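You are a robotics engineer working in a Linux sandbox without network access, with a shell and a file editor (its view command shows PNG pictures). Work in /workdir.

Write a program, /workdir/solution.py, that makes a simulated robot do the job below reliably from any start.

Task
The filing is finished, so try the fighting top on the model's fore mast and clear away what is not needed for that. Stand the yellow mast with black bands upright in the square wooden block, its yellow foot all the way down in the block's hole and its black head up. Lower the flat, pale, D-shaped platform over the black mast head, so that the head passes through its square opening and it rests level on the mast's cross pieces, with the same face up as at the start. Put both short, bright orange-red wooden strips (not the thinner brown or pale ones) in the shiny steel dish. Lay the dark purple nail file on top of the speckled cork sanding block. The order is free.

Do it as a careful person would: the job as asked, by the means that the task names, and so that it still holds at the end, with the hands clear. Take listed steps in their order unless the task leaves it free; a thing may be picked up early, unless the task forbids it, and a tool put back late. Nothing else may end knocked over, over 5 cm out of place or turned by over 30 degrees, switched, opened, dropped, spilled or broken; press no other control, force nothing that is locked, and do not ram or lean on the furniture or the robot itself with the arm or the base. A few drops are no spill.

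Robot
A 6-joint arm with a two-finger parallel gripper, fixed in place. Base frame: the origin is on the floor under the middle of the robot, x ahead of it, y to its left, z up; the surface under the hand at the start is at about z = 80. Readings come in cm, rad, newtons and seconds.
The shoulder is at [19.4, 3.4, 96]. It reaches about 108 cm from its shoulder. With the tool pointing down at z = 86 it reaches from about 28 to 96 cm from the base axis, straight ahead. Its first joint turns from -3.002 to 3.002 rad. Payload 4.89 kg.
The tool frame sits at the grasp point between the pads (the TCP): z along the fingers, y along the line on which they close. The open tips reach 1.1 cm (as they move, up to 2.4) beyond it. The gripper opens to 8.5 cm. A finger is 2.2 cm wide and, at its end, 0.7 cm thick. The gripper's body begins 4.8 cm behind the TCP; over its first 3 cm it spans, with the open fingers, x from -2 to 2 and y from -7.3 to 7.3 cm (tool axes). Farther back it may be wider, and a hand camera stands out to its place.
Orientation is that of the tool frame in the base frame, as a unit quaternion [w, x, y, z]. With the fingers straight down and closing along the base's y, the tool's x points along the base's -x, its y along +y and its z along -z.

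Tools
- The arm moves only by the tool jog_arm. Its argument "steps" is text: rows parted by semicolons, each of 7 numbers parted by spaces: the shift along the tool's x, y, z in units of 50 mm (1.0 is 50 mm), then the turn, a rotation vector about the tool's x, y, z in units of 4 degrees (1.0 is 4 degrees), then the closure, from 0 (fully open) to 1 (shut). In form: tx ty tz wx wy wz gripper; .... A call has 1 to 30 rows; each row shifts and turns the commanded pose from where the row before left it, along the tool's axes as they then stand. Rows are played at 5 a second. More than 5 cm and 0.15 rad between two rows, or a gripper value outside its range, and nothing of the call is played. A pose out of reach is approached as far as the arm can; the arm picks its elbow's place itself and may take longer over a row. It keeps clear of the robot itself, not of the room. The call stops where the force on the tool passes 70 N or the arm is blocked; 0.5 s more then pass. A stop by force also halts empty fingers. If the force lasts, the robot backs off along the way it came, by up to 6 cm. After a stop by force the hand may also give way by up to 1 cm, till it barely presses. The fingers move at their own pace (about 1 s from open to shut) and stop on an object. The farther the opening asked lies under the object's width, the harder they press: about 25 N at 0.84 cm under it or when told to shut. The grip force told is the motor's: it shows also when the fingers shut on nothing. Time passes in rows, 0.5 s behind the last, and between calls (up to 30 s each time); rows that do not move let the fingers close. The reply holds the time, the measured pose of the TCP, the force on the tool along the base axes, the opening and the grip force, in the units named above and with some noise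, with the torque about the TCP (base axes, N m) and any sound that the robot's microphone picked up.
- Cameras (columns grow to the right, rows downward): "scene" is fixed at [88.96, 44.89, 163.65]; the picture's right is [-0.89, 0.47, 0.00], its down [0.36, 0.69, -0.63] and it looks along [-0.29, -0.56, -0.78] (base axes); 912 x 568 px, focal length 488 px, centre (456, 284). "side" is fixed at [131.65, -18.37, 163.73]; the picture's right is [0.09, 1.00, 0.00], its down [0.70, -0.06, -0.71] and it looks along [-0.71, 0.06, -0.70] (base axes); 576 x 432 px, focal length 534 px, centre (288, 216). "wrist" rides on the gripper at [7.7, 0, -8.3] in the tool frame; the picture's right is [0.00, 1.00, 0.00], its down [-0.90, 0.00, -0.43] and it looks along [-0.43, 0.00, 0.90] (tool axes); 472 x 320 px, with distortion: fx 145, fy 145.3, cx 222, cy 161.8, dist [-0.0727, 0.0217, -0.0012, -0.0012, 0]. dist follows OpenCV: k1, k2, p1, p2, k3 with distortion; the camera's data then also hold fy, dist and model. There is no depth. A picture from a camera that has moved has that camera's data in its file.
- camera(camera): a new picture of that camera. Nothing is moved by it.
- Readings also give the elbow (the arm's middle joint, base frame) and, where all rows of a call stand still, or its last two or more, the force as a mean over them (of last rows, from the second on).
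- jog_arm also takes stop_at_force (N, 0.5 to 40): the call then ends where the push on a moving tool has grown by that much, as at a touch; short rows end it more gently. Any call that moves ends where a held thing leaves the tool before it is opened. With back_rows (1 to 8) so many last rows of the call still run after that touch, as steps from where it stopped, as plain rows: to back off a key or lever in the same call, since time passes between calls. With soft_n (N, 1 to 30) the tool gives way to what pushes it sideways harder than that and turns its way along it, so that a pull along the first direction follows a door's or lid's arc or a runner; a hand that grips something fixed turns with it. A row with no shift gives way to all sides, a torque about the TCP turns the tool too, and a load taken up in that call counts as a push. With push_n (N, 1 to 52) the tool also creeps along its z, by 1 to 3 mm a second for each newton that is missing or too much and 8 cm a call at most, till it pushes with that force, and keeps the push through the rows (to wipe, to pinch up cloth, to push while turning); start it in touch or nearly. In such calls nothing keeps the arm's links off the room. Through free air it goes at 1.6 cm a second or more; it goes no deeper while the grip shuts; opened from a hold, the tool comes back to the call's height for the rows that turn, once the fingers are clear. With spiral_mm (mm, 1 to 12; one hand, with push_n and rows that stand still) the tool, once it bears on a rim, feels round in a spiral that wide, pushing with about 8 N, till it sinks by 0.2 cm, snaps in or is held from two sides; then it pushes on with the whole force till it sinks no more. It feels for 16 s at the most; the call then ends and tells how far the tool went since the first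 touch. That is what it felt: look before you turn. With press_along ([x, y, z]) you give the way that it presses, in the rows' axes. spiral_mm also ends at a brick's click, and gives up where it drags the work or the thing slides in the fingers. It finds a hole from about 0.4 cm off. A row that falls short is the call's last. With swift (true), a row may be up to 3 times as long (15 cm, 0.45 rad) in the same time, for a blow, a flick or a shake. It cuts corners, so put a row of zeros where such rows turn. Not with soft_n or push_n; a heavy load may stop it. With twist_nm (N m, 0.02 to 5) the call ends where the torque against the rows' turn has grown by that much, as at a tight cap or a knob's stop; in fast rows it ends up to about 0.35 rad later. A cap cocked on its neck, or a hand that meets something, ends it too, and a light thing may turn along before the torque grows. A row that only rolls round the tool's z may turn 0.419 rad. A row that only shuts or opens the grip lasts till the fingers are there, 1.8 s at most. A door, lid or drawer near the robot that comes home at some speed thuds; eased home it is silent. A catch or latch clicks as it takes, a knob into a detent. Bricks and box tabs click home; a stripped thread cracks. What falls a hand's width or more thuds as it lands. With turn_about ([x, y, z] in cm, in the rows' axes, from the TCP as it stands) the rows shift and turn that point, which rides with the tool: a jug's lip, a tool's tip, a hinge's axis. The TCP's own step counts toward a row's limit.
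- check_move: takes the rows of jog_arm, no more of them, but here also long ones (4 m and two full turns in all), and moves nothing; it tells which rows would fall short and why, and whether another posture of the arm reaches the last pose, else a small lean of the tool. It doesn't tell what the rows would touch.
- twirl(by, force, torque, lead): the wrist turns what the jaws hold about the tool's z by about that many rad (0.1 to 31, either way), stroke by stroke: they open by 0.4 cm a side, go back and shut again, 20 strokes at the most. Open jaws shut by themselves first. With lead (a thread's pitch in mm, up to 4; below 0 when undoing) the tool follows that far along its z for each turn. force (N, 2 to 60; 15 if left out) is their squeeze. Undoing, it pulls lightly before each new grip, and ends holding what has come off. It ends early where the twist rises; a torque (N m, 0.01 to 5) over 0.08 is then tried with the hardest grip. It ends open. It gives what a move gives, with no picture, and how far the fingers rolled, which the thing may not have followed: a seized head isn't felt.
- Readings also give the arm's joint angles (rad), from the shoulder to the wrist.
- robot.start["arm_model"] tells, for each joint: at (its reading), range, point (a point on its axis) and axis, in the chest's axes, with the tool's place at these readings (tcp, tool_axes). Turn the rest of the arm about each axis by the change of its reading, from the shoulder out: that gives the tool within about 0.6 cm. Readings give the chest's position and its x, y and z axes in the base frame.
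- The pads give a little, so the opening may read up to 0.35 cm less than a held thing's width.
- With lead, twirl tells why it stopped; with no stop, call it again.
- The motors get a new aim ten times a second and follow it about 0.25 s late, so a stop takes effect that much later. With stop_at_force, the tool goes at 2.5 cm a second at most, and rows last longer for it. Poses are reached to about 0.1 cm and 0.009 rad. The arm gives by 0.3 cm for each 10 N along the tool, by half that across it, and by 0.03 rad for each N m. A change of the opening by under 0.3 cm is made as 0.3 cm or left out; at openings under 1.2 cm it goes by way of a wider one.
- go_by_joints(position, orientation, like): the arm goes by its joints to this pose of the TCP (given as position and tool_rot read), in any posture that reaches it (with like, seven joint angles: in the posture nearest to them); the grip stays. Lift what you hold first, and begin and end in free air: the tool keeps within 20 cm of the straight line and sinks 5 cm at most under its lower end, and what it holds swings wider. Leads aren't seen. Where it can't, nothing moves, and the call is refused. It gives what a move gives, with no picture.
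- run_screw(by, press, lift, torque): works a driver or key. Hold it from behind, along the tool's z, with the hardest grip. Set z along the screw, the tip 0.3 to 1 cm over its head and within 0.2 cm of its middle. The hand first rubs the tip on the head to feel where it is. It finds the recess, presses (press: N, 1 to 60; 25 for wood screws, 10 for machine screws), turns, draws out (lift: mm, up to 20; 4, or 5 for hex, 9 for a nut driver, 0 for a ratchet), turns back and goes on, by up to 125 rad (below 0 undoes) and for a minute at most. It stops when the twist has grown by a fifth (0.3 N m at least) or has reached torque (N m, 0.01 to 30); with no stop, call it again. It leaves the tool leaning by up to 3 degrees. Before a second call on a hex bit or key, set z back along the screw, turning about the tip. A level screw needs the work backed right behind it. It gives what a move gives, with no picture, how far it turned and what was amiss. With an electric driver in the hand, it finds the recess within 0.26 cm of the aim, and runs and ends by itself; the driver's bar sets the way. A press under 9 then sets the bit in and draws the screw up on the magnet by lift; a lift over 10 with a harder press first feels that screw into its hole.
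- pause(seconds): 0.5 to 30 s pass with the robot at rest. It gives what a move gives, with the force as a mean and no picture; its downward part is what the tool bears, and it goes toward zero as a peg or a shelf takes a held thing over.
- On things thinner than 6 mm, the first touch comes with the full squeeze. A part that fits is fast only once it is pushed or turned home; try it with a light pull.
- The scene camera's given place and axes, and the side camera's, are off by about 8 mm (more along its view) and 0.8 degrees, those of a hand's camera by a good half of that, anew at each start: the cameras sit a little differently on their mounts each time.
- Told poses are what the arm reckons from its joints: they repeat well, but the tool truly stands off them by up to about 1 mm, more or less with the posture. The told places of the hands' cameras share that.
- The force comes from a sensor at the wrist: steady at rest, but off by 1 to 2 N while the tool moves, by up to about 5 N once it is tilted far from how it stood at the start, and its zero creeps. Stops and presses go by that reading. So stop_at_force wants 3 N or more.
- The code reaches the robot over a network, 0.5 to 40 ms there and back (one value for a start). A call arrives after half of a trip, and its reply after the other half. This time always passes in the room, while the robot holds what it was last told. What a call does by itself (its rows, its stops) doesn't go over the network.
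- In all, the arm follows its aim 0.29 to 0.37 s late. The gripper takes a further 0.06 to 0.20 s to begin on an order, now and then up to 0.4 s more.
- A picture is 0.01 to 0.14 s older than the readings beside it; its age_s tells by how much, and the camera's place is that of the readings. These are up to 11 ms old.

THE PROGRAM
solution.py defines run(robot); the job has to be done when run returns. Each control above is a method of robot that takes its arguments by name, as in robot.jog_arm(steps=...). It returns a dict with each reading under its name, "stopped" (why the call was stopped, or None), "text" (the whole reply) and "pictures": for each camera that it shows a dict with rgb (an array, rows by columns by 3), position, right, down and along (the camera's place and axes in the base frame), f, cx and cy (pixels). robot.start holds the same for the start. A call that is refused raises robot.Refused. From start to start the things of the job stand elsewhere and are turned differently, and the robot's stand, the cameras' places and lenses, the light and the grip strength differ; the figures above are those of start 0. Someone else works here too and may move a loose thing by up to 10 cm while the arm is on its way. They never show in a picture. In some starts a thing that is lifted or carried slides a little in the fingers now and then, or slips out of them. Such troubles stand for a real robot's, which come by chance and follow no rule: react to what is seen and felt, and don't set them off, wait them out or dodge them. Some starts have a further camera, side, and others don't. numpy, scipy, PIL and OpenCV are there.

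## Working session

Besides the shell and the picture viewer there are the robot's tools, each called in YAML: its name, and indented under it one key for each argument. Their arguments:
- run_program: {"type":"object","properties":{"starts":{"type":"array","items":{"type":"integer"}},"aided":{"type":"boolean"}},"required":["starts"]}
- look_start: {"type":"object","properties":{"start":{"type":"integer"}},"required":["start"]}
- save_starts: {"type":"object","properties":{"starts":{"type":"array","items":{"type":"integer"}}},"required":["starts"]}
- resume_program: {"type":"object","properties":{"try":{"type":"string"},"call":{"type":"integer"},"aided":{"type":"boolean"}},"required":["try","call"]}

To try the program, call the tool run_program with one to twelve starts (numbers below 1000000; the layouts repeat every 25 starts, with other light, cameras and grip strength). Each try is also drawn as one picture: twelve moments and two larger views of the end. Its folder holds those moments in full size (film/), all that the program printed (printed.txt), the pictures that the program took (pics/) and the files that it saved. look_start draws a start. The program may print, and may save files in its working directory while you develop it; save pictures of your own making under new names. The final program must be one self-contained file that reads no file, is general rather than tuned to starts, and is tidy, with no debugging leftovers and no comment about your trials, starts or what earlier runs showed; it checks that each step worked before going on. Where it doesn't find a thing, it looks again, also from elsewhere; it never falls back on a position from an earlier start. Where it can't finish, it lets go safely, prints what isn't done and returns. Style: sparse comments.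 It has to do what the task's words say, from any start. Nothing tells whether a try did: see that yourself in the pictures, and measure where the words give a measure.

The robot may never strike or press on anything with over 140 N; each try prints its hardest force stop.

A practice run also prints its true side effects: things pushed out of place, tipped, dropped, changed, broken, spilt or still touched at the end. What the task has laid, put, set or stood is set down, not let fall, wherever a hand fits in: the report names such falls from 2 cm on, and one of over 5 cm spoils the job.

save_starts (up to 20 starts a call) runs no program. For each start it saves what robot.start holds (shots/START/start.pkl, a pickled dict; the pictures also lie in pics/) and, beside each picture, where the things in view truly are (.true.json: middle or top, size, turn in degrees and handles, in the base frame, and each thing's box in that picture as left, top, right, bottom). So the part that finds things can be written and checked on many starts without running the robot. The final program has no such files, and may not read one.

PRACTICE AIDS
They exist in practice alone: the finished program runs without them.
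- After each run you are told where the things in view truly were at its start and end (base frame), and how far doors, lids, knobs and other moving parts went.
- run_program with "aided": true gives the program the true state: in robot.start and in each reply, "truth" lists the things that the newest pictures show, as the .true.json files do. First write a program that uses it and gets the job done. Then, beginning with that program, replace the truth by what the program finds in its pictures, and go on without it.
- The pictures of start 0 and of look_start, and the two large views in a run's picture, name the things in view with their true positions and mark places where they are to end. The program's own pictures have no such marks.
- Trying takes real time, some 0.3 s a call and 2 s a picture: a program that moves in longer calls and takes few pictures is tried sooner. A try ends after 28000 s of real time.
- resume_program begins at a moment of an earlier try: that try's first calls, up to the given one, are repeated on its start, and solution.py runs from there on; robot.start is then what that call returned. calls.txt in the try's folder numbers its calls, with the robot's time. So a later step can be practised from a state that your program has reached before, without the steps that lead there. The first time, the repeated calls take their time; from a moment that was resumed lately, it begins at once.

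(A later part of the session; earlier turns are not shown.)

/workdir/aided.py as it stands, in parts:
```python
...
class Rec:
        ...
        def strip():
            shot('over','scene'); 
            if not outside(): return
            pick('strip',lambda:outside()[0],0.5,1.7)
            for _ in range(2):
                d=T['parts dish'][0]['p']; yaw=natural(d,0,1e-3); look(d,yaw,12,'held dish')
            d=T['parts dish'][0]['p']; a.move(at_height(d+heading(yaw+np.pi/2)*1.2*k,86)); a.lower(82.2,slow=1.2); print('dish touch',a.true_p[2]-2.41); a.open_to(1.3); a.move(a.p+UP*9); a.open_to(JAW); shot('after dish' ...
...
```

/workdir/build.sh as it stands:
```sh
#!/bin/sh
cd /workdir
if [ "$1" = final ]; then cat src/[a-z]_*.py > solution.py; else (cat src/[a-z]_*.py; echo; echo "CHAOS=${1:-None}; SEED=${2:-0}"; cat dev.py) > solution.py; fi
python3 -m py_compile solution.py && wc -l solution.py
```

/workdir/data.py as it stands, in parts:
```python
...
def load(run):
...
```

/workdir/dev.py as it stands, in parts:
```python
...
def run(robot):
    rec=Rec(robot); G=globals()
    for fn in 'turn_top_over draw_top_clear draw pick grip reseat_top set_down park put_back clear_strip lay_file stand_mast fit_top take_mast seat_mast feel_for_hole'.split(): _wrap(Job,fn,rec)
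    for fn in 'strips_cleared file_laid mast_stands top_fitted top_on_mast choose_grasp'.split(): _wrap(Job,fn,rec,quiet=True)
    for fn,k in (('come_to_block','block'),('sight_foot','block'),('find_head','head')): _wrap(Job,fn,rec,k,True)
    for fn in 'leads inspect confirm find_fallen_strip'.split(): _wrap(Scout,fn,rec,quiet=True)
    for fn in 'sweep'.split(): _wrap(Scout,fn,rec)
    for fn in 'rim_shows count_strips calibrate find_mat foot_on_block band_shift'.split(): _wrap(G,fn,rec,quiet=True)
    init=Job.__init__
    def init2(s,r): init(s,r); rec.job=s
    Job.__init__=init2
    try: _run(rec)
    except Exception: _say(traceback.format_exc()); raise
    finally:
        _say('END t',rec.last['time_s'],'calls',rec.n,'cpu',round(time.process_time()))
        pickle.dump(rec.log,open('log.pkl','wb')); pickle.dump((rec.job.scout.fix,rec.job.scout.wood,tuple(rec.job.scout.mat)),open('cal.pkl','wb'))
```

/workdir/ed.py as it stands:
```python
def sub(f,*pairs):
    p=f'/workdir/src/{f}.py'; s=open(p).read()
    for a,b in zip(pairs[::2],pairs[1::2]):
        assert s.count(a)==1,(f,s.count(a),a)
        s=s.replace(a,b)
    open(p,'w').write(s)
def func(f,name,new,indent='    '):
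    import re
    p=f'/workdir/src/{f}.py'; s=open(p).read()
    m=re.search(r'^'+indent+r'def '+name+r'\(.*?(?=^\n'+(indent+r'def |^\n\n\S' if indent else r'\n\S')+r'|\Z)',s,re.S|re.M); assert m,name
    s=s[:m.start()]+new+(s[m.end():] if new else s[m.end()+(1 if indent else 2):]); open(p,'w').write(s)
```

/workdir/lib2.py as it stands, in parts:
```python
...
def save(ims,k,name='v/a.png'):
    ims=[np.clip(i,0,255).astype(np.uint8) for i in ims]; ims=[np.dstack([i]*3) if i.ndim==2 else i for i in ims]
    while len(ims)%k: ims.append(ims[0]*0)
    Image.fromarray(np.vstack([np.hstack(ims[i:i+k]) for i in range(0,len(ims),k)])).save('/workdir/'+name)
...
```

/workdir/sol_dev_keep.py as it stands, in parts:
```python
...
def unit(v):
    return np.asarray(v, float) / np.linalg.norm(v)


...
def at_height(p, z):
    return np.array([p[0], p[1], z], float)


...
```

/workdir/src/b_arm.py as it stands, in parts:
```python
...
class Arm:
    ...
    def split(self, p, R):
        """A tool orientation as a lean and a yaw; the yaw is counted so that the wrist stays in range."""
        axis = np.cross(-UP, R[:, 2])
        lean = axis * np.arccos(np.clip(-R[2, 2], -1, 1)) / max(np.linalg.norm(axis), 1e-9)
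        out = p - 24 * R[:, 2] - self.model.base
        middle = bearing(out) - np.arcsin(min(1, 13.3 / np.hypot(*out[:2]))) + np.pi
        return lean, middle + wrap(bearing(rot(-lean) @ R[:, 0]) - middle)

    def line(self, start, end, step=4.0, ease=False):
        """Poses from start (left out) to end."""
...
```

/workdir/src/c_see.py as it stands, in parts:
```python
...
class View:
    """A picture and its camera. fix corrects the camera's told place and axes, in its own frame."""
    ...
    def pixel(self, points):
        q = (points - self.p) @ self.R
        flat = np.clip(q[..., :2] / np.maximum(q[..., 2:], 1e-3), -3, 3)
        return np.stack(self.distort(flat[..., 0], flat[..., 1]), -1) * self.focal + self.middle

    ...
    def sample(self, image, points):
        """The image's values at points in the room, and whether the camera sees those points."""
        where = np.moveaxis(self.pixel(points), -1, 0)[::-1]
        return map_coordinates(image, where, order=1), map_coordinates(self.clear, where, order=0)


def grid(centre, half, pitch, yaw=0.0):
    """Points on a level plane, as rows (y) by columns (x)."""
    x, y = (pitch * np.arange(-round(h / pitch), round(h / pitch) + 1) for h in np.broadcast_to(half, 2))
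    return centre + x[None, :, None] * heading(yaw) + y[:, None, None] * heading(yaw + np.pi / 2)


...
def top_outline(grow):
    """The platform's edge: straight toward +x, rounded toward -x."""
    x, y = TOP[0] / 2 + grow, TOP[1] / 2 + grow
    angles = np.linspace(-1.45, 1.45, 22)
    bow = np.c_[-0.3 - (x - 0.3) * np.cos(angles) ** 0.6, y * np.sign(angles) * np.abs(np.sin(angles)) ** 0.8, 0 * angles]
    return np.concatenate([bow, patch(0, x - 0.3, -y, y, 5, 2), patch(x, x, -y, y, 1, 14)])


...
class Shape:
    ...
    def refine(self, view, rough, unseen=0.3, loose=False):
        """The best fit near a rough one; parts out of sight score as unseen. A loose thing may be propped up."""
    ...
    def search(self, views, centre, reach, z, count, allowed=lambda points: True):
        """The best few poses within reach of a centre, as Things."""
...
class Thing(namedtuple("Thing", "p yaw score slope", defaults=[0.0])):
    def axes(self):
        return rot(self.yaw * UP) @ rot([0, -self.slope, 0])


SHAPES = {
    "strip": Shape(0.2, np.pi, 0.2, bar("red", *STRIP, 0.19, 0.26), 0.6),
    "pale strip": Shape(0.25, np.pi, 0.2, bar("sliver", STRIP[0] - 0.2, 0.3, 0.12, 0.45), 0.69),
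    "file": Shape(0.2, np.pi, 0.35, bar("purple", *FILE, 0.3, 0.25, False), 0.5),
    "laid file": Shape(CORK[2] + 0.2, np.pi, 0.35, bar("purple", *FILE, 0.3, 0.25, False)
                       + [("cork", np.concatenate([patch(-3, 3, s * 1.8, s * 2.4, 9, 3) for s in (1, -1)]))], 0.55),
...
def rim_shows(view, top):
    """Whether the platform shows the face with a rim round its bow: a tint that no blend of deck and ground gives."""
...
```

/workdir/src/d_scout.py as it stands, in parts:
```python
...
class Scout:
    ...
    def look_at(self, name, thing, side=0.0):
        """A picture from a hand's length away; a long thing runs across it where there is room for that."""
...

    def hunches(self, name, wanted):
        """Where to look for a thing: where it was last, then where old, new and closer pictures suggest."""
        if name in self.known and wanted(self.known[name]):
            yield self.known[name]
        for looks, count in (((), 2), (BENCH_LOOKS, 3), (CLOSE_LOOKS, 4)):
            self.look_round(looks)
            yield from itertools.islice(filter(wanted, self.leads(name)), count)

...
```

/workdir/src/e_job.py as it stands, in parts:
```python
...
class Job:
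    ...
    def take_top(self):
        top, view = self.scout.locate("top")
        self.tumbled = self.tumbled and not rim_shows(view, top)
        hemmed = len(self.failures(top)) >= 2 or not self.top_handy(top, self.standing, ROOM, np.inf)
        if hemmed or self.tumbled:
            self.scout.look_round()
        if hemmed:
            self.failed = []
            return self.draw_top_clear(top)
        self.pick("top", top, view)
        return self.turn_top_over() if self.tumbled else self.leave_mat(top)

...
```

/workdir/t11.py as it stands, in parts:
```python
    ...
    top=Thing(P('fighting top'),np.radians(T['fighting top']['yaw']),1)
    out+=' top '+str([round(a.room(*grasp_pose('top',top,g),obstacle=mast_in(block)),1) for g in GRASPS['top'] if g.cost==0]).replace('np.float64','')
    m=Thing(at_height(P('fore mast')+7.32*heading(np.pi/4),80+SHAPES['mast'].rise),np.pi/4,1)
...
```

```bash
cd /workdir && kill -- -$(cat /tmp/bash_jobs.1000/4815662be562/pid); sleep 1; cat > t60.py <<'E'
from lib2 import *
import os
def one(run):
    out=[]
    try: D=load(run); fix,wood,mat=pickle.load(open(f'/workdir/runs/{run}/cal.pkl','rb'))
    except Exception as e: return out
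    for i,d in enumerate(D):
        if 'top' not in d['T']: continue
        p,a,t=d['T']['top'][0]
        if t is None or 5<t<175 or np.linalg.norm(np.array(d['pic']['position'])-p)>23.5: continue
        v=View(d['pic'],fix,wood,(d['p'],d['R'],d['w']))
        z=p[2] if p[2]>81.5 else (80.5 if p[2]>80.4 else 80.2)
        fit=max((SHAPES['top'].refine(v,Thing(at_height(p,z),a+k,0),0.9) for k in (0,np.pi)),key=lambda f:f.score)
        if fit.score<0.5: continue
        pic=dict(d['pic']); pic['rgb']=np.asarray(pic['rgb'],np.uint8)
        out.append(dict(run=run,i=i,tag=d['tag'],args=(pic,fix,wood,(d['p'],d['R'],d['w'])),fit=tuple(fit),up=t<90,dist=np.linalg.norm(v.p-p)))
    return out
runs=[os.path.basename(os.path.dirname(f)) for f in sorted(glob.glob('runs/*/cal.pkl'))]
F=sum(map(one,runs),[])
pickle.dump(F,open('faces2.pkl','wb'))
from collections import Counter
print(Counter((f['up'],f['tag'].split('/')[-1],int(f['dist']/4)*4) for f in F))
print(Counter(f['run'] for f in F if not f['up']))
E
time timeout 550 python3 -W ignore t60.py
```

```text
Counter({(True, 'inspect top', 20): 216, (True, 'sweep', 20): 163, (True, 'confirm top', 12): 150, (True, 'top_on_mast', 20): 145, (True, 'inspect strip', 20): 126, (False, 'inspect top', 20): 79, (True, 'confirm strip', 16): 75, (True, 'confirm file', 12): 70, (True, 'sweep', 16): 66, (True, 'top_on_mast', 16): 65, (True, 'inspect file', 16): 57, (False, 'confirm top', 12): 56, (True, 'find_head', 12): 52, (True, 'confirm strip', 20): 36, (True, 'inspect file', 20): 35, (True, 'inspect top', 16): 34, (True, 'inspect dish', 20): 30, (True, 'inspect strip', 16): 26, (True, 'inspect dish', 16): 14, (True, 'confirm mast', 16): 13, (True, 'find_head', 8): 12, (True, 'confirm strip', 12): 12, (True, 'top_fitted', 20): 12, (True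, 'sweep', 12): 11, (True, 'confirm top', 16): 10, (True, 'confirm file', 16): 9, (True, 'fit_top', 12): 9, (True, 'top_fitted', 16): 8, (False, 'sweep', 20): 8, (True, 'inspect fallen strip', 20): 6, (True, 'confirm fallen strip', 16): 6, (True, 'find_fallen_strip strip', 20): 6, (True, 'inspect fallen strip', 16): 4, (True, 'sweep', 24): 4, (True, 'confirm file', 20): 4, (True, 'inspect cork', 8): 4, (True, 'face top', 12): 4, (False, 'face top', 12): 4, (True, 'confirm fallen strip', 20): 3, (False, 'inspect top', 16): 3, (False, 'top_on_mast', 20): 3, (True, 'confirm top', 8): 2, (True, 'inspect mast', 20): 2, (True, 'inspect mast', 12): 2, (True, 'inspect mast', 8): 2, (True, 'find_fallen_strip strip', 16): 2, (True, 'face top', 16): 2, (True, 'confirm dish', 20): 1, (True, 'find_fallen_strip strip', 24): 1, (True, 'confirm fallen strip', 12): 1, (True, 'confirm top', 20): 1, (True, 'find_fallen_strip strip', 8): 1, (True, 'confirm dish', 16): 1, (True, 'confirm pale strip', 16): 1, (True, 'confirm strip', 24): 1, (False, 'fit_top', 12): 1})
Counter({'022_start5': 49, '022_start11': 44, '020_start9': 24, '025_start1': 13, '021_start0': 10, '030_start62': 6, '025_start5': 4, '029_start3': 4})
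real	0m56.274s
user	0m49.901s
sys	0m3.120s
```

```bash
cd /workdir && cat > t61.py <<'E'
from lib2 import *
F=pickle.load(open('faces2.pkl','rb'))
g=np.random.default_rng(1); ims=[]
for up,n in ((True,18),(False,6)):
    S=[f for f in F if f['up']==up and f['tag'].endswith('confirm top')]
    seen={}
    for f in g.permutation(np.array(S,object)): seen.setdefault(f['run'].split('start')[1],f)
    for f in list(seen.values())[:n]:
        v=View(*f['args']); t=Thing(*f['fit'])
        pts=grid(t.p,4.2,0.04,t.yaw)
        im=np.stack([map_coordinates(c,np.moveaxis(v.pixel(pts),-1,0)[::-1],order=3) for c in cv2.split(v.rgb)],-1)
        c=(v.p-t.p)@t.axes(); cv2.line(im,(105,105),(int(105+3*c[0]),int(105+3*c[1])),(0,0,255),1); ims.append(im)
save(ims,6)
E
python3 -W ignore t61.py
```

```text
(no output)
```

View /workdir/v/a.png

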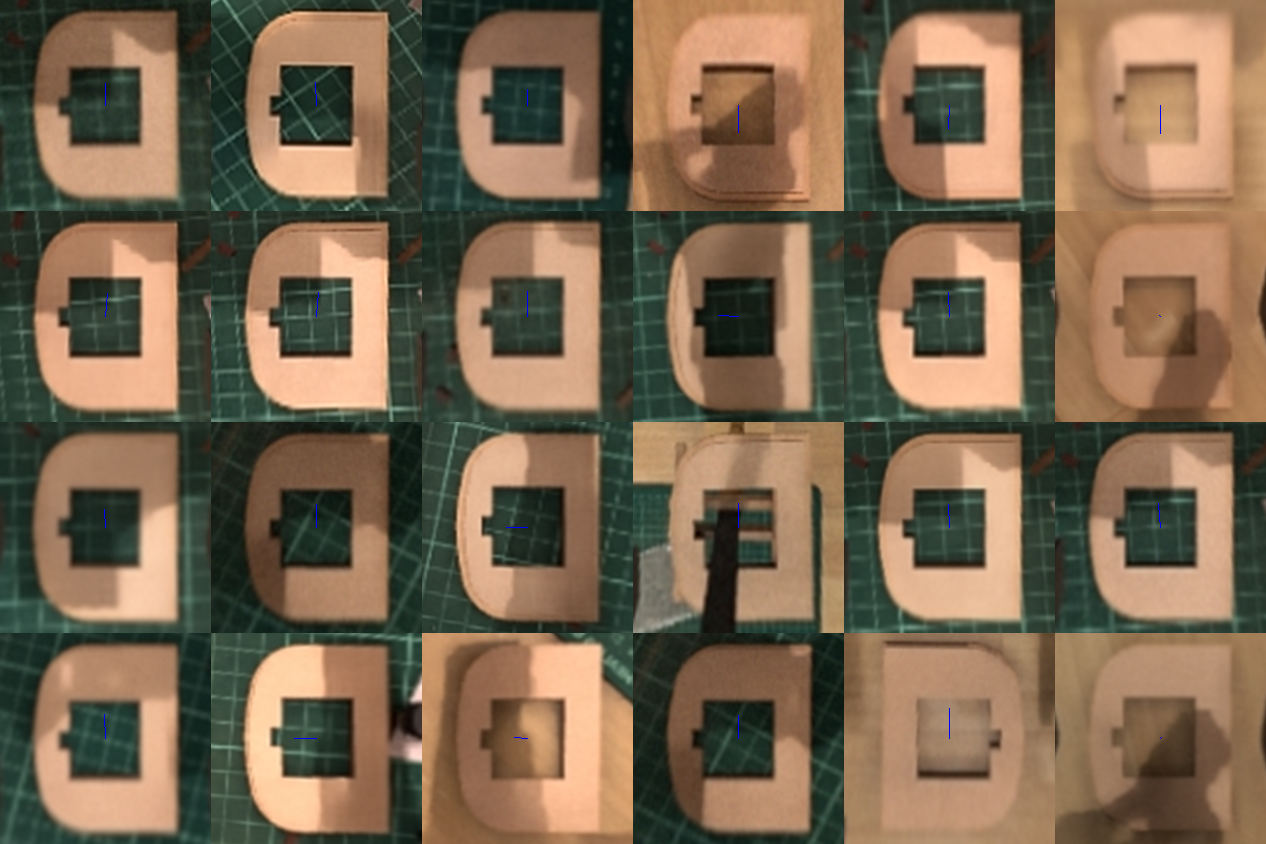

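```bash
cd /workdir && cat > t62.py <<'E'
from lib2 import *
F=pickle.load(open('faces2.pkl','rb'))
G=[f for f in F if f['tag'].split('/')[-1] in('inspect top','confirm top','face top','fit_top')]
def stat(view, top):
    def rgbs(grow):
        points = top.p + np.concatenate([top_outline(grow + step)[:32] for step in (-0.06, 0, 0.06)]) @ top.axes().T
        return np.stack([view.sample(plane, points)[0] for plane in cv2.split(view.rgb + 1)], -1)
    D,Rm,Gr=rgbs(-0.75), rgbs(-0.28), rgbs(0.5)
    deck,rim,ground=(x/np.linalg.norm(x,axis=1,keepdims=True) for x in (D,Rm,Gr))
    return np.median((rim - deck) @ unit(np.cross(np.median(ground, 0), np.median(deck, 0)))), (D[:,0]>250).mean(), np.median(ground[:,0])<np.median(ground[:,1])
rows=[]
for f in G:
    v=View(*f['args']); t=Thing(*f['fit']); s,c,mat=stat(v,t)
    rows.append((f['run'],f['i'],f['up'],f['dist']<16,mat,s*1000,c))
pickle.dump(rows,open('rows.pkl','wb'))
for close in (0,1):
  for mat in (0,1):
    for up in (1,0):
      for clip in (0,1):
        S=np.array([r[5] for r in rows if (r[2],r[3],r[4],r[6]>0.3)==(up,close,mat,clip)])
        if len(S): print('close',close,'mat',mat,'up',up,'clip',clip,len(S),np.percentile(S,[0,5,25,50,75,95,100]))
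print([r for r in rows if (r[5]>1.6)!=r[2]])
E
python3 -W ignore t62.py | sed 's/np.float64//g; s/np.//g' | cut -c1-1500
```

```text
close 0 mat 0 up 1 clip 0 27 [nan nan nan nan nan nan nan]
close 0 mat 0 up 1 clip 1 8 [5.89 6.05 6.37 6.94 7.94 9.42 9.96]
close 0 mat 0 up 0 clip 0 37 [nan nan nan nan nan nan nan]
close 0 mat 0 up 0 clip 1 1 [2.37 2.37 2.37 2.37 2.37 2.37 2.37]
close 0 mat 1 up 1 clip 0 124 [1.7  3.15 4.42 5.24 6.06 7.73 9.36]
close 0 mat 1 up 1 clip 1 104 [2.09 2.64 3.87 4.74 5.51 6.61 8.1 ]
close 0 mat 1 up 0 clip 0 14 [-4.67 -4.33 -3.85 -2.12 -1.51 -0.86 -0.8 ]
close 0 mat 1 up 0 clip 1 30 [-5.12 -4.95 -4.34 -2.57 -1.75 -1.2  -0.81]
close 1 mat 0 up 1 clip 0 41 [ 1.49  2.62  6.45  9.14 10.67 13.63 16.42]
close 1 mat 0 up 0 clip 0 16 [-3.03 -2.54 -0.99 -0.48  0.77  1.55  1.76]
close 1 mat 1 up 1 clip 0 102 [-0.54  0.4   5.56  7.18  8.17  9.64 13.85]
close 1 mat 1 up 1 clip 1 22 [ 4.87  5.39  6.86  7.93  8.45 10.67 12.86]
close 1 mat 1 up 0 clip 0 32 [-3.89 -2.22 -1.8  -0.9   0.53  0.81  1.24]
close 1 mat 1 up 0 clip 1 13 [-2.11 -1.96 -1.38 -0.1   0.4   0.64  0.65]
[('010_start1', 32, True, True_, True_, (0.8550858092943338), (0.0)), ('010_start2', 37, True, True_, True_, (1.466651334147087), (0.020833333333333332)), ('010_start2', 49, True, True_, False_, (1.4861717655903535), (0.0)), ('010_start4', 47, True, True_, True_, (0.9500463858313813), (0.0)), ('010_start5', 51, True, True_, True_, (0.0038116187687773674), (0.0)), ('010_start6', 91, True, True_, True_, (-0.11244080354048709), (0.041666666666666664)), ('011_start3', 55, True, True_, True_, (-0.5364175733638872), (0.0)), ('011_start4', 52, True, True_, True_, (1.3258993165156205), (0.0)), ('011_start5', 42, True, True_, True_, (-0.13271868660180774), (0.03125)), ('011_start6', 56, True, True_,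 True_, (0.7882866361909782), (0.020833333333333332)), ('016_start4', 89, True, True_, True_, (0.37523983765607566), (0.10416666666666667)), ('016_start4', 91, True, False_, False_, (nan), (0.0)), ('022_start11', 92, True, True_, True_, (-0.04796742848006688), (0.0)), ('025_start1', 100, False, False_, False_, (2.220804032494423), (0.0)), ('025_start5', 56, False, True_, False_, (1.758410781175042), (0.0)), ('030_start62', 50, False, False_, False_, (2.3668049612464825), (1.0))]
```

```bash
cd /workdir && cat > t63.py <<'E'
from lib2 import *
F=pickle.load(open('faces2.pkl','rb'))
G=[f for f in F if f['tag'].split('/')[-1] in('inspect top','confirm top','face top','fit_top')]
offs=np.round(np.arange(-1.0,0.71,0.05),2); out=[]
for f in G:
    v=View(*f['args']); t=Thing(*f['fit'])
    pts=np.array([t.p+top_outline(o)@t.axes().T for o in offs])
    rgb=np.stack([v.sample(pl,pts)[0] for pl in cv2.split(v.rgb)],-1); seen=v.sample(v.light,pts)[1]
    out.append(dict(run=f['run'],i=f['i'],up=f['up'],dist=f['dist'],tag=f['tag'].split('/')[-1],rgb=rgb,seen=seen,cam=(v.p-t.p)@t.axes(),score=t.score,z=t.p[2]))
pickle.dump((offs,out),open('prof.pkl','wb'))
import matplotlib
E
python3 -W ignore t63.py 2>&1 | tail -1; cat > t64.py <<'E'
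import pickle,numpy as np
np.set_printoptions(precision=0,suppress=True,linewidth=220)
offs,P=pickle.load(open('prof.pkl','rb'))
print('offs',offs[2:26:2]*100)
for close in (0,1):
 for mat in (0,1):
  for up in (1,0):
    S=[]
    for f in P:
        g=np.median(f['rgb'][-3],0); 
        if (f['dist']<16,g[0]<g[1],f['up'])!=(close,mat,up) or (f['rgb'][5,:,0]>250).mean()>0.2 or f['seen'].mean()<0.95: continue
        L=np.log(f['rgb']+8); c=np.stack([L[...,0]-L[...,1],L[...,2]-L[...,1],L[...,1]],-1); c=c-c[3:7].mean(0)
        S.append([np.median(c[:,:32],1),np.median(c[:,34:44],1)])
    m=1000*np.median(S,0)[:,2:26:2]; print('close',close,'mat',mat,'up',up,len(S))
    for k,n in enumerate(('red','blue','light')): print('   ',n.ljust(5),'bow',m[0,:,k],'straight',m[1,:,k])
E
python3 -W ignore t64.py
```

```text
ModuleNotFoundError: No module named 'matplotlib'
offs [-90. -80. -70. -60. -50. -40. -30. -20. -10.   0.  10.  20.]
close 0 mat 0 up 1 25
    red   bow [-1. -0.  1.  2.  3.  9. 15. 19. 21. 22. 18.  7.] straight [-0.  0.  0.  1.  3.  8. 12. 18. 20. 18. 13.  7.]
    blue  bow [ -0.   0.  -0.  -2.  -6. -16. -32. -49. -67. -84. -96. -98.] straight [ -0.   0.  -0.  -2.  -6. -13. -27. -45. -64. -80. -89. -94.]
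    light bow [   1.    0.   -1.   -3.   -8.  -19.  -41.  -73. -110. -152. -176. -180.] straight [   0.    0.   -0.   -2.   -5.  -13.  -29.  -59.  -90. -138. -172. -184.]
close 0 mat 0 up 0 36
    red   bow [-0.  0. -0. -0. -0. -1. -3. -4. -3. -2.  0. -6.] straight [-1. -0.  0.  1.  1. -0. -1. -3. -1.  6.  6. 11.]
    blue  bow [  0.  -0.   0.   1.   0.  -1.  -2.  -2.  -5. -27. -60. -68.] straight [  1.  -0.  -0.  -0.  -1.  -2.  -4.  -9. -21. -48. -80. -92.]
    light bow [   1.    0.   -1.   -0.   -1.    0.   -4.  -23.  -71. -137. -302. -387.] straight [   2.    0.   -1.   -2.   -4.   -4.   -5.  -17.  -56. -175. -325. -428.]
close 0 mat 1 up 1 124
    red   bow [  -1.   -0.    1.    2.    5.    7.    5.   -9.  -33.  -83. -194. -351.] straight [  -1.   -0.    1.    2.    5.    9.   11.    7.  -10.  -35.  -91. -207.]
    blue  bow [  1.   0.  -0.  -2.  -5. -10. -15. -16. -21. -38. -51. -28.] straight [  0.   0.  -1.  -2.  -6. -11. -17. -22. -23. -38. -63. -70.]
    light bow [   1.    0.   -1.   -2.   -4.  -13.  -36.  -89. -225. -490. -762. -892.] straight [   2.    1.   -1.   -4.   -7.  -13.  -27.  -54. -132. -331. -630. -886.]
close 0 mat 1 up 0 16
    red   bow [  -1.   -0.    1.    0.   -2.   -6.  -15.  -30.  -56.  -97. -188. -327.] straight [  -1.   -0.    1.    2.    3.    1.   -3.  -12.  -25.  -49. -107. -234.]
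    blue  bow [  0.   0.  -0.  -0.   1.   3.   7.   9.   4. -10. -14.  -2.] straight [  1.   0.  -1.  -2.  -2.  -1.   3.   7.   6.  -3. -21. -29.]
    light bow [   2.    0.   -0.   -1.    1.    1.  -16.  -73. -216. -440. -692. -887.] straight [   2.    1.   -2.   -5.   -4.   -5.   -9.  -36. -120. -319. -608. -872.]
close 1 mat 0 up 1 36
    red   bow [-0.  0.  0.  1.  3.  8. 17. 24. 22. 20. 19. 13.] straight [ 0.  0. -0.  1.  3.  7. 13. 22. 26. 23. 20.  6.]
    blue  bow [   0.   -0.   -0.   -1.   -4.  -12.  -32.  -55.  -70.  -90. -103. -104.] straight [   0.    0.   -0.   -1.   -4.  -10.  -24.  -47.  -67.  -88. -113. -113.]
    light bow [   0.    0.   -1.   -2.   -7.  -21.  -52.  -81. -134. -218. -246. -220.] straight [  -2.    0.   -0.   -4.  -10.  -22.  -37.  -65. -100. -177. -282. -293.]
close 1 mat 0 up 0 14
    red   bow [-0.  0. -0.  0. -0. -1. -2. -1.  3.  4.  1. -5.] straight [  0.   0.  -0.  -0.   1.   2.   2.   2.   2.   6.  -2. -11.]
    blue  bow [  0.   0.  -0.   0.   1.   1.  -1.  -9. -25. -54. -76. -78.] straight [  1.   0.  -0.  -2.  -3.  -2.  -3.  -9. -27. -47. -71. -71.]
    light bow [  -2.   -0.    2.    2.    2.    3.    3.  -16.  -66. -121. -147. -147.] straight [  -6.   -0.    1.    5.    7.    7.    8.    2.  -35.  -92. -138. -139.]
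close 1 mat 1 up 1 83
    red   bow [   0.    0.   -0.    0.    2.    6.   14.    1.  -34. -109. -300. -491.] straight [   0.   -0.    0.    1.    4.    8.   16.   21.    1.  -31. -128. -321.]
    blue  bow [  0.  -0.   0.  -0.  -1.  -8. -22. -22. -20. -43. -36.  14.] straight [ -1.   0.   0.  -1.  -3.  -9. -21. -34. -32. -40. -74. -49.]
    light bow [  -2.   -0.    1.    0.   -2.  -14.  -37.  -73. -201. -548. -871. -918.] straight [   -1.     0.    -1.    -5.   -11.   -21.   -36.   -62.  -102.  -330.  -784. -1055.]
close 1 mat 1 up 0 32
    red   bow [  -0.   -0.    0.    0.    1.   -0.   -4.  -15.  -39. -102. -274. -489.] straight [  -2.   -1.    1.    3.    6.    9.   11.   10.   -7.  -30. -116. -347.]
    blue  bow [ -0.  -0.  -0.   0.   0.   1.   4.   6.  -1. -14.  -7.  21.] straight [  3.   0.  -1.  -2.  -4.  -4.  -7.  -5.  -3. -18. -47. -26.]
    light bow [   1.    0.   -1.   -3.   -6.   -9.  -17.  -62. -212. -513. -839. -978.] straight [    5.     2.    -5.   -13.   -24.   -41.   -61.   -90.  -177.  -425.  -826. -1153.]
```

```bash
cd /workdir && cat > t64.py <<'E'
import pickle,numpy as np
np.set_printoptions(precision=1,suppress=True,linewidth=220)
offs,P=pickle.load(open('prof.pkl','rb'))
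def sel(a,b): return (offs>a-0.01)&(offs<b+0.01)
def feats(f):
    L=np.log(f['rgb']+8); red,blue=L[...,0]-L[...,1],L[...,2]-L[...,1]
    ok=f['seen'][sel(-0.9,0.1)].all(0)
    o={}
    for n,(a,b) in dict(a=(-0.45,-0.3),b=(-0.4,-0.25),c=(-0.5,-0.35)).items():
        o['blue'+n]=np.median((blue[sel(-0.9,-0.65)].mean(0)-blue[sel(a,b)].mean(0))[ok])
        o['rb'+n]=np.median(((blue-red)[sel(-0.9,-0.65)].mean(0)-(blue-red)[sel(a,b)].mean(0))[ok])
    return o
Q=[f for f in P if f['seen'][sel(-0.9,0.1)].all(0).mean()>0.5 and f['z']<82 and f['score']>0.6]
for f in Q: f['f']=feats(f); g=np.median(f['rgb'][-3],0); f['mat']=g[0]<g[1]
for n in Q[0]['f']:
  print(n)
  for close in (0,1):
    for mat in (0,1):
      U,D=(1000*np.array([f['f'][n] for f in Q if (f['dist']<16,f['mat'],f['up'])==(close,mat,up)]) for up in (1,0))
      print('  close',close,'mat',mat,'down',len(D),np.percentile(D,[50,90,100]),'up',len(U),np.percentile(U,[0,2,10,50]))
E
python3 -W ignore t64.py
```

```text
bluea
  close 0 mat 0 down 37 [1.4 5.1 7.5] up 33 [10.3 12.6 15.5 19.1]
  close 0 mat 1 down 44 [-3.  -1.4 -0.6] up 229 [ 3.9  7.3  9.3 12.5]
  close 1 mat 0 down 15 [0.2 3.3 5.3] up 29 [ 8.4  9.5 11.2 17.7]
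  close 1 mat 1 down 45 [-0.3  1.1  2.6] up 120 [ 2.1  2.8  6.4 12.2]
rba
  close 0 mat 0 down 37 [0.5 5.1 7.6] up 33 [16.8 19.  24.7 30.3]
  close 0 mat 1 down 44 [-5.5  1.   6.8] up 229 [ 1.1 10.6 15.9 22.9]
  close 1 mat 0 down 15 [-0.2  3.5  7.4] up 29 [11.8 13.6 18.4 28.5]
  close 1 mat 1 down 45 [1.3 4.8 9.7] up 120 [-9.3  2.5  7.5 22.6]
blueb
  close 0 mat 0 down 37 [ 1.9  8.2 12. ] up 33 [14.3 18.4 22.8 26.1]
  close 0 mat 1 down 44 [-5.  -2.3 -1.3] up 229 [ 5.8  7.7 11.3 14.9]
  close 1 mat 0 down 15 [0.9 5.5 6.8] up 29 [12.3 14.1 19.2 27.2]
  close 1 mat 1 down 45 [-0.8  0.7  1.8] up 120 [ 3.   5.3  9.4 18.3]
rbb
  close 0 mat 0 down 37 [ 0.2  8.1 10.8] up 33 [21.  23.4 34.1 40.6]
  close 0 mat 1 down 44 [-9.6 -0.8  5.7] up 229 [-3.1  8.9 16.5 25.9]
  close 1 mat 0 down 15 [ 0.7  6.  10.1] up 29 [16.9 22.7 30.2 44.4]
  close 1 mat 1 down 45 [ 0.2  4.2 12.6] up 120 [-9.8  1.1 10.9 31.5]
bluec
  close 0 mat 0 down 37 [1.2 3.4 5.3] up 33 [ 7.6  8.4  9.9 13.6]
  close 0 mat 1 down 44 [-1.7 -0.3  0.5] up 229 [2.3 5.5 7.2 9.8]
  close 1 mat 0 down 15 [-0.4  3.3  4.6] up 29 [ 2.4  4.3  6.5 10.4]
  close 1 mat 1 down 45 [0.1 1.3 2.4] up 120 [-1.1 -0.2  3.1  6.8]
rbc
  close 0 mat 0 down 37 [0.9 3.7 5.4] up 33 [11.1 11.6 16.1 21.6]
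  close 0 mat 1 down 44 [-2.1  1.8  6.8] up 229 [ 1.9  9.1 12.7 18.4]
  close 1 mat 0 down 15 [0.2 2.3 6.1] up 29 [ 6.8  7.3  9.7 15.4]
  close 1 mat 1 down 45 [ 1.9  5.8 10.1] up 120 [-9.7 -1.6  3.  13.6]
```

```bash
cd /workdir && cat > t65.py <<'E'
from lib2 import *
F=pickle.load(open('faces2.pkl','rb'))
def rim_tint(view, top):
    def round_edge(image, low, high):
        return np.mean([view.sample(image, top.p + top_outline(grow) @ top.axes().T)[0] for grow in np.linspace(low, high, 4)], 0)

    red, blue = (round_edge(image, -0.4, -0.25) - round_edge(image, -0.9, -0.65) for image in (view.red, view.blue))
    on_mat = round_edge(view.red, 0.4, 0.7) < -0.2
    return np.median(np.where(on_mat, -blue / 0.005 - 0.5, (red - blue) / 0.008 - 2.0)), on_mat.mean()
rows=[]
for f in F:
    t=Thing(*f['fit'])
    if t.score<0.6: continue
    v=View(*f['args'])
    if v.sample(v.red,t.p+top_outline(0.3)@t.axes().T)[1].mean()<0.9: continue
    s,m=rim_tint(v,t); tag=f['tag'].split('/')[-1]
    rows.append((f['run'],f['i'],f['up'],'high' if t.p[2]>82 else tag if tag in('inspect top','confirm top') else 'other',m>0.5,round(float(s),2)))
for tag in ('inspect top','confirm top','other','high'):
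    for mat in (0,1):
        U,D=(np.array([r[5] for r in rows if r[2:5]==(up,tag,mat)]) for up in (1,0))
        print(tag,'mat',mat,'down',len(D),len(D) and np.percentile(D,[50,90,100]),'up',len(U),len(U) and np.percentile(U,[0,2,10,50]))
print([r[:2]+r[5:] for r in rows if r[3]=='inspect top' and abs(r[5])<0.8])
E
python3 -W ignore t65.py | cut -c1-900
```

```text
inspect top mat 0 down 37 [-1.16 -0.65  0.19] up 30 [1.3  1.38 2.   3.23]
inspect top mat 1 down 44 [-1.43 -0.98 -0.82] up 220 [0.52 0.9  1.7  2.34]
confirm top mat 0 down 13 [-1.71 -1.25 -0.69] up 30 [0.45 1.01 1.7  3.77]
confirm top mat 1 down 43 [-0.74 -0.38 -0.23] up 125 [0.03 0.39 0.92 3.  ]
other mat 0 down 2 [-1.34 -1.2  -1.16] up 2 [2.75 2.77 2.87 3.34]
other mat 1 down 10 [-2.22 -1.22 -0.33] up 408 [-0.27  1.02  1.71  2.51]
high mat 0 down 3 [-0.93 -0.68 -0.62] up 235 [0.6  1.44 2.34 2.92]
high mat 1 down 0 0 up 1 [2.94 2.94 2.94 2.94]
[('011_start7', 39, 0.68), ('015_start7', 25, 0.67), ('020_start9', 187, -0.46), ('021_start0', 19, 0.19), ('024_start7', 25, 0.52), ('025_start1', 100, -0.52), ('025_start5', 55, -0.73), ('030_start62', 50, -0.34)]
```

```bash
cd /workdir && python3 -W ignore - <<'E'
from ed import *
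func('c_see','rim_shows','''def rim_tint(view, top):
    """Above zero where the platform shows its rim, which is yellower than the deck by more than the ground can make it."""
    def ring(image, inner, outer):
        points = top.p + np.array([top_outline(grow) for grow in np.linspace(inner, outer, 4)]) @ top.axes().T
        return view.sample(image, points)[0].mean(0)

    red, blue = (ring(image, -0.4, -0.25) - ring(image, -0.9, -0.65) for image in (view.red, view.blue))
    on_mat = ring(view.red, 0.4, 0.7) < -0.2
    return np.median(np.where(on_mat, -1.6 * blue - 0.003, red - blue - 0.02))
''',indent='')
sub('d_scout','''    def hunches(self, name, wanted):''','''    def rim_is_up(self, top, view):
        """Whether the platform lies rim up, as it does at the start, judged from three sides."""
        tints = [rim_tint(view, top)]
        for side in (2.1, -2.1):
            with suppress(Blocked):
                view = self.look_at("top", top, side)
                fit = SHAPES["top"].refine(view, top)
                if fit.score > SHAPES["top"].enough:
                    tints.append(rim_tint(view, fit))
        return np.median(tints) > 0

    def hunches(self, name, wanted):''')
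sub('e_job','not rim_shows(view, top)','not self.scout.rim_is_up(top, view)')
E
sed -i "s/'rim_shows count_strips/'rim_tint count_strips/" dev.py
python3 - <<'E'
import glob,re
from collections import Counter
C=Counter()
for f in sorted(glob.glob('/workdir/runs/0[123]*/dbg.txt')):
    L=[l.strip() for l in open(f)]
    for i,l in enumerate(L):
        if l.startswith('= choose_grasp top'):
            g=re.search(r'\[(.*?)\]',l).group(1).split(); res='ok'
            for m in L[i+1:i+16]:
                if m.startswith('!! grip') or m.startswith('!! pick'): res=m[3:60]; break
                if m.startswith('> ') and not m.startswith('> grip'): break
            C[(g[3],g[2],res)]+=1
            if res!='ok' and g[3]=='7.4': print(f.split('/')[-2],i,g,res)
for k in sorted(C): print(k,C[k])
E
```

```text
010_start4 276 ['1.', '0.', '0.', '7.4', '8.3', '0.3'] pick Trouble the arm met something (None)
010_start6 487 ['1.', '0.', '0.', '7.4', '8.3', '0.3'] pick Dropped it slipped out of the fingers
011_start3 343 ['1.', '0.', '0.', '7.4', '8.15', '1.5'] grip Trouble the arm met something (None)
011_start4 384 ['1.', '0.', '0.', '7.4', '8.15', '1.5'] grip Trouble the arm met something (None)
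011_start5 294 ['1.', '0.', '0.', '7.4', '8.15', '1.5'] grip Trouble the arm met something (None)
011_start5 319 ['1.', '3.14', '0.', '7.4', '8.15', '1.5'] grip Trouble the arm met something (None)
011_start6 433 ['1.', '0.', '0.', '7.4', '8.15', '1.5'] grip Trouble the arm met something (None)
011_start6 481 ['1.', '3.14', '0.', '7.4', '8.15', '1.5'] grip Trouble the arm met something (None)
011_start8 349 ['1.', '0.', '0.', '7.4', '8.15', '1.5'] grip Trouble the arm met something (None)
020_start12 613 ['1.', '3.14', '0.', '7.4', '8.15', '1.5'] grip Trouble the arm was stopped (None)
022_start11 1209 ['1.', '3.14', '0.', '7.4', '8.15', '1.5'] pick Dropped it slipped out of the fingers
030_start62 283 ['1.', '3.14', '0.', '7.4', '8.15', '1.5'] grip Trouble the arm was stopped (None)
('5.7', '-0.3', 'ok') 24
('5.7', '0.', 'grip Dropped it slipped out of the fingers') 1
('5.7', '0.', 'grip Trouble the arm was stopped (None)') 1
('5.7', '0.', 'grip Trouble the fingers missed the platform') 8
('5.7', '0.', 'ok') 103
('5.7', '0.35', 'ok') 12
('5.7', '0.7', 'ok') 9
('5.7', '1.05', 'ok') 4
('7.4', '-0.3', 'ok') 2
('7.4', '0.', 'grip Trouble the arm met something (None)') 7
('7.4', '0.', 'grip Trouble the arm was stopped (None)') 2
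('7.4', '0.', 'ok') 27
('7.4', '0.', 'pick Dropped it slipped out of the fingers') 2
('7.4', '0.', 'pick Trouble the arm met something (None)') 1
('7.4', '0.35', 'ok') 2
('7.4', '0.7', 'ok') 5
```

```bash
cd /workdir && ./build.sh
```

```text
1763 solution.py
```

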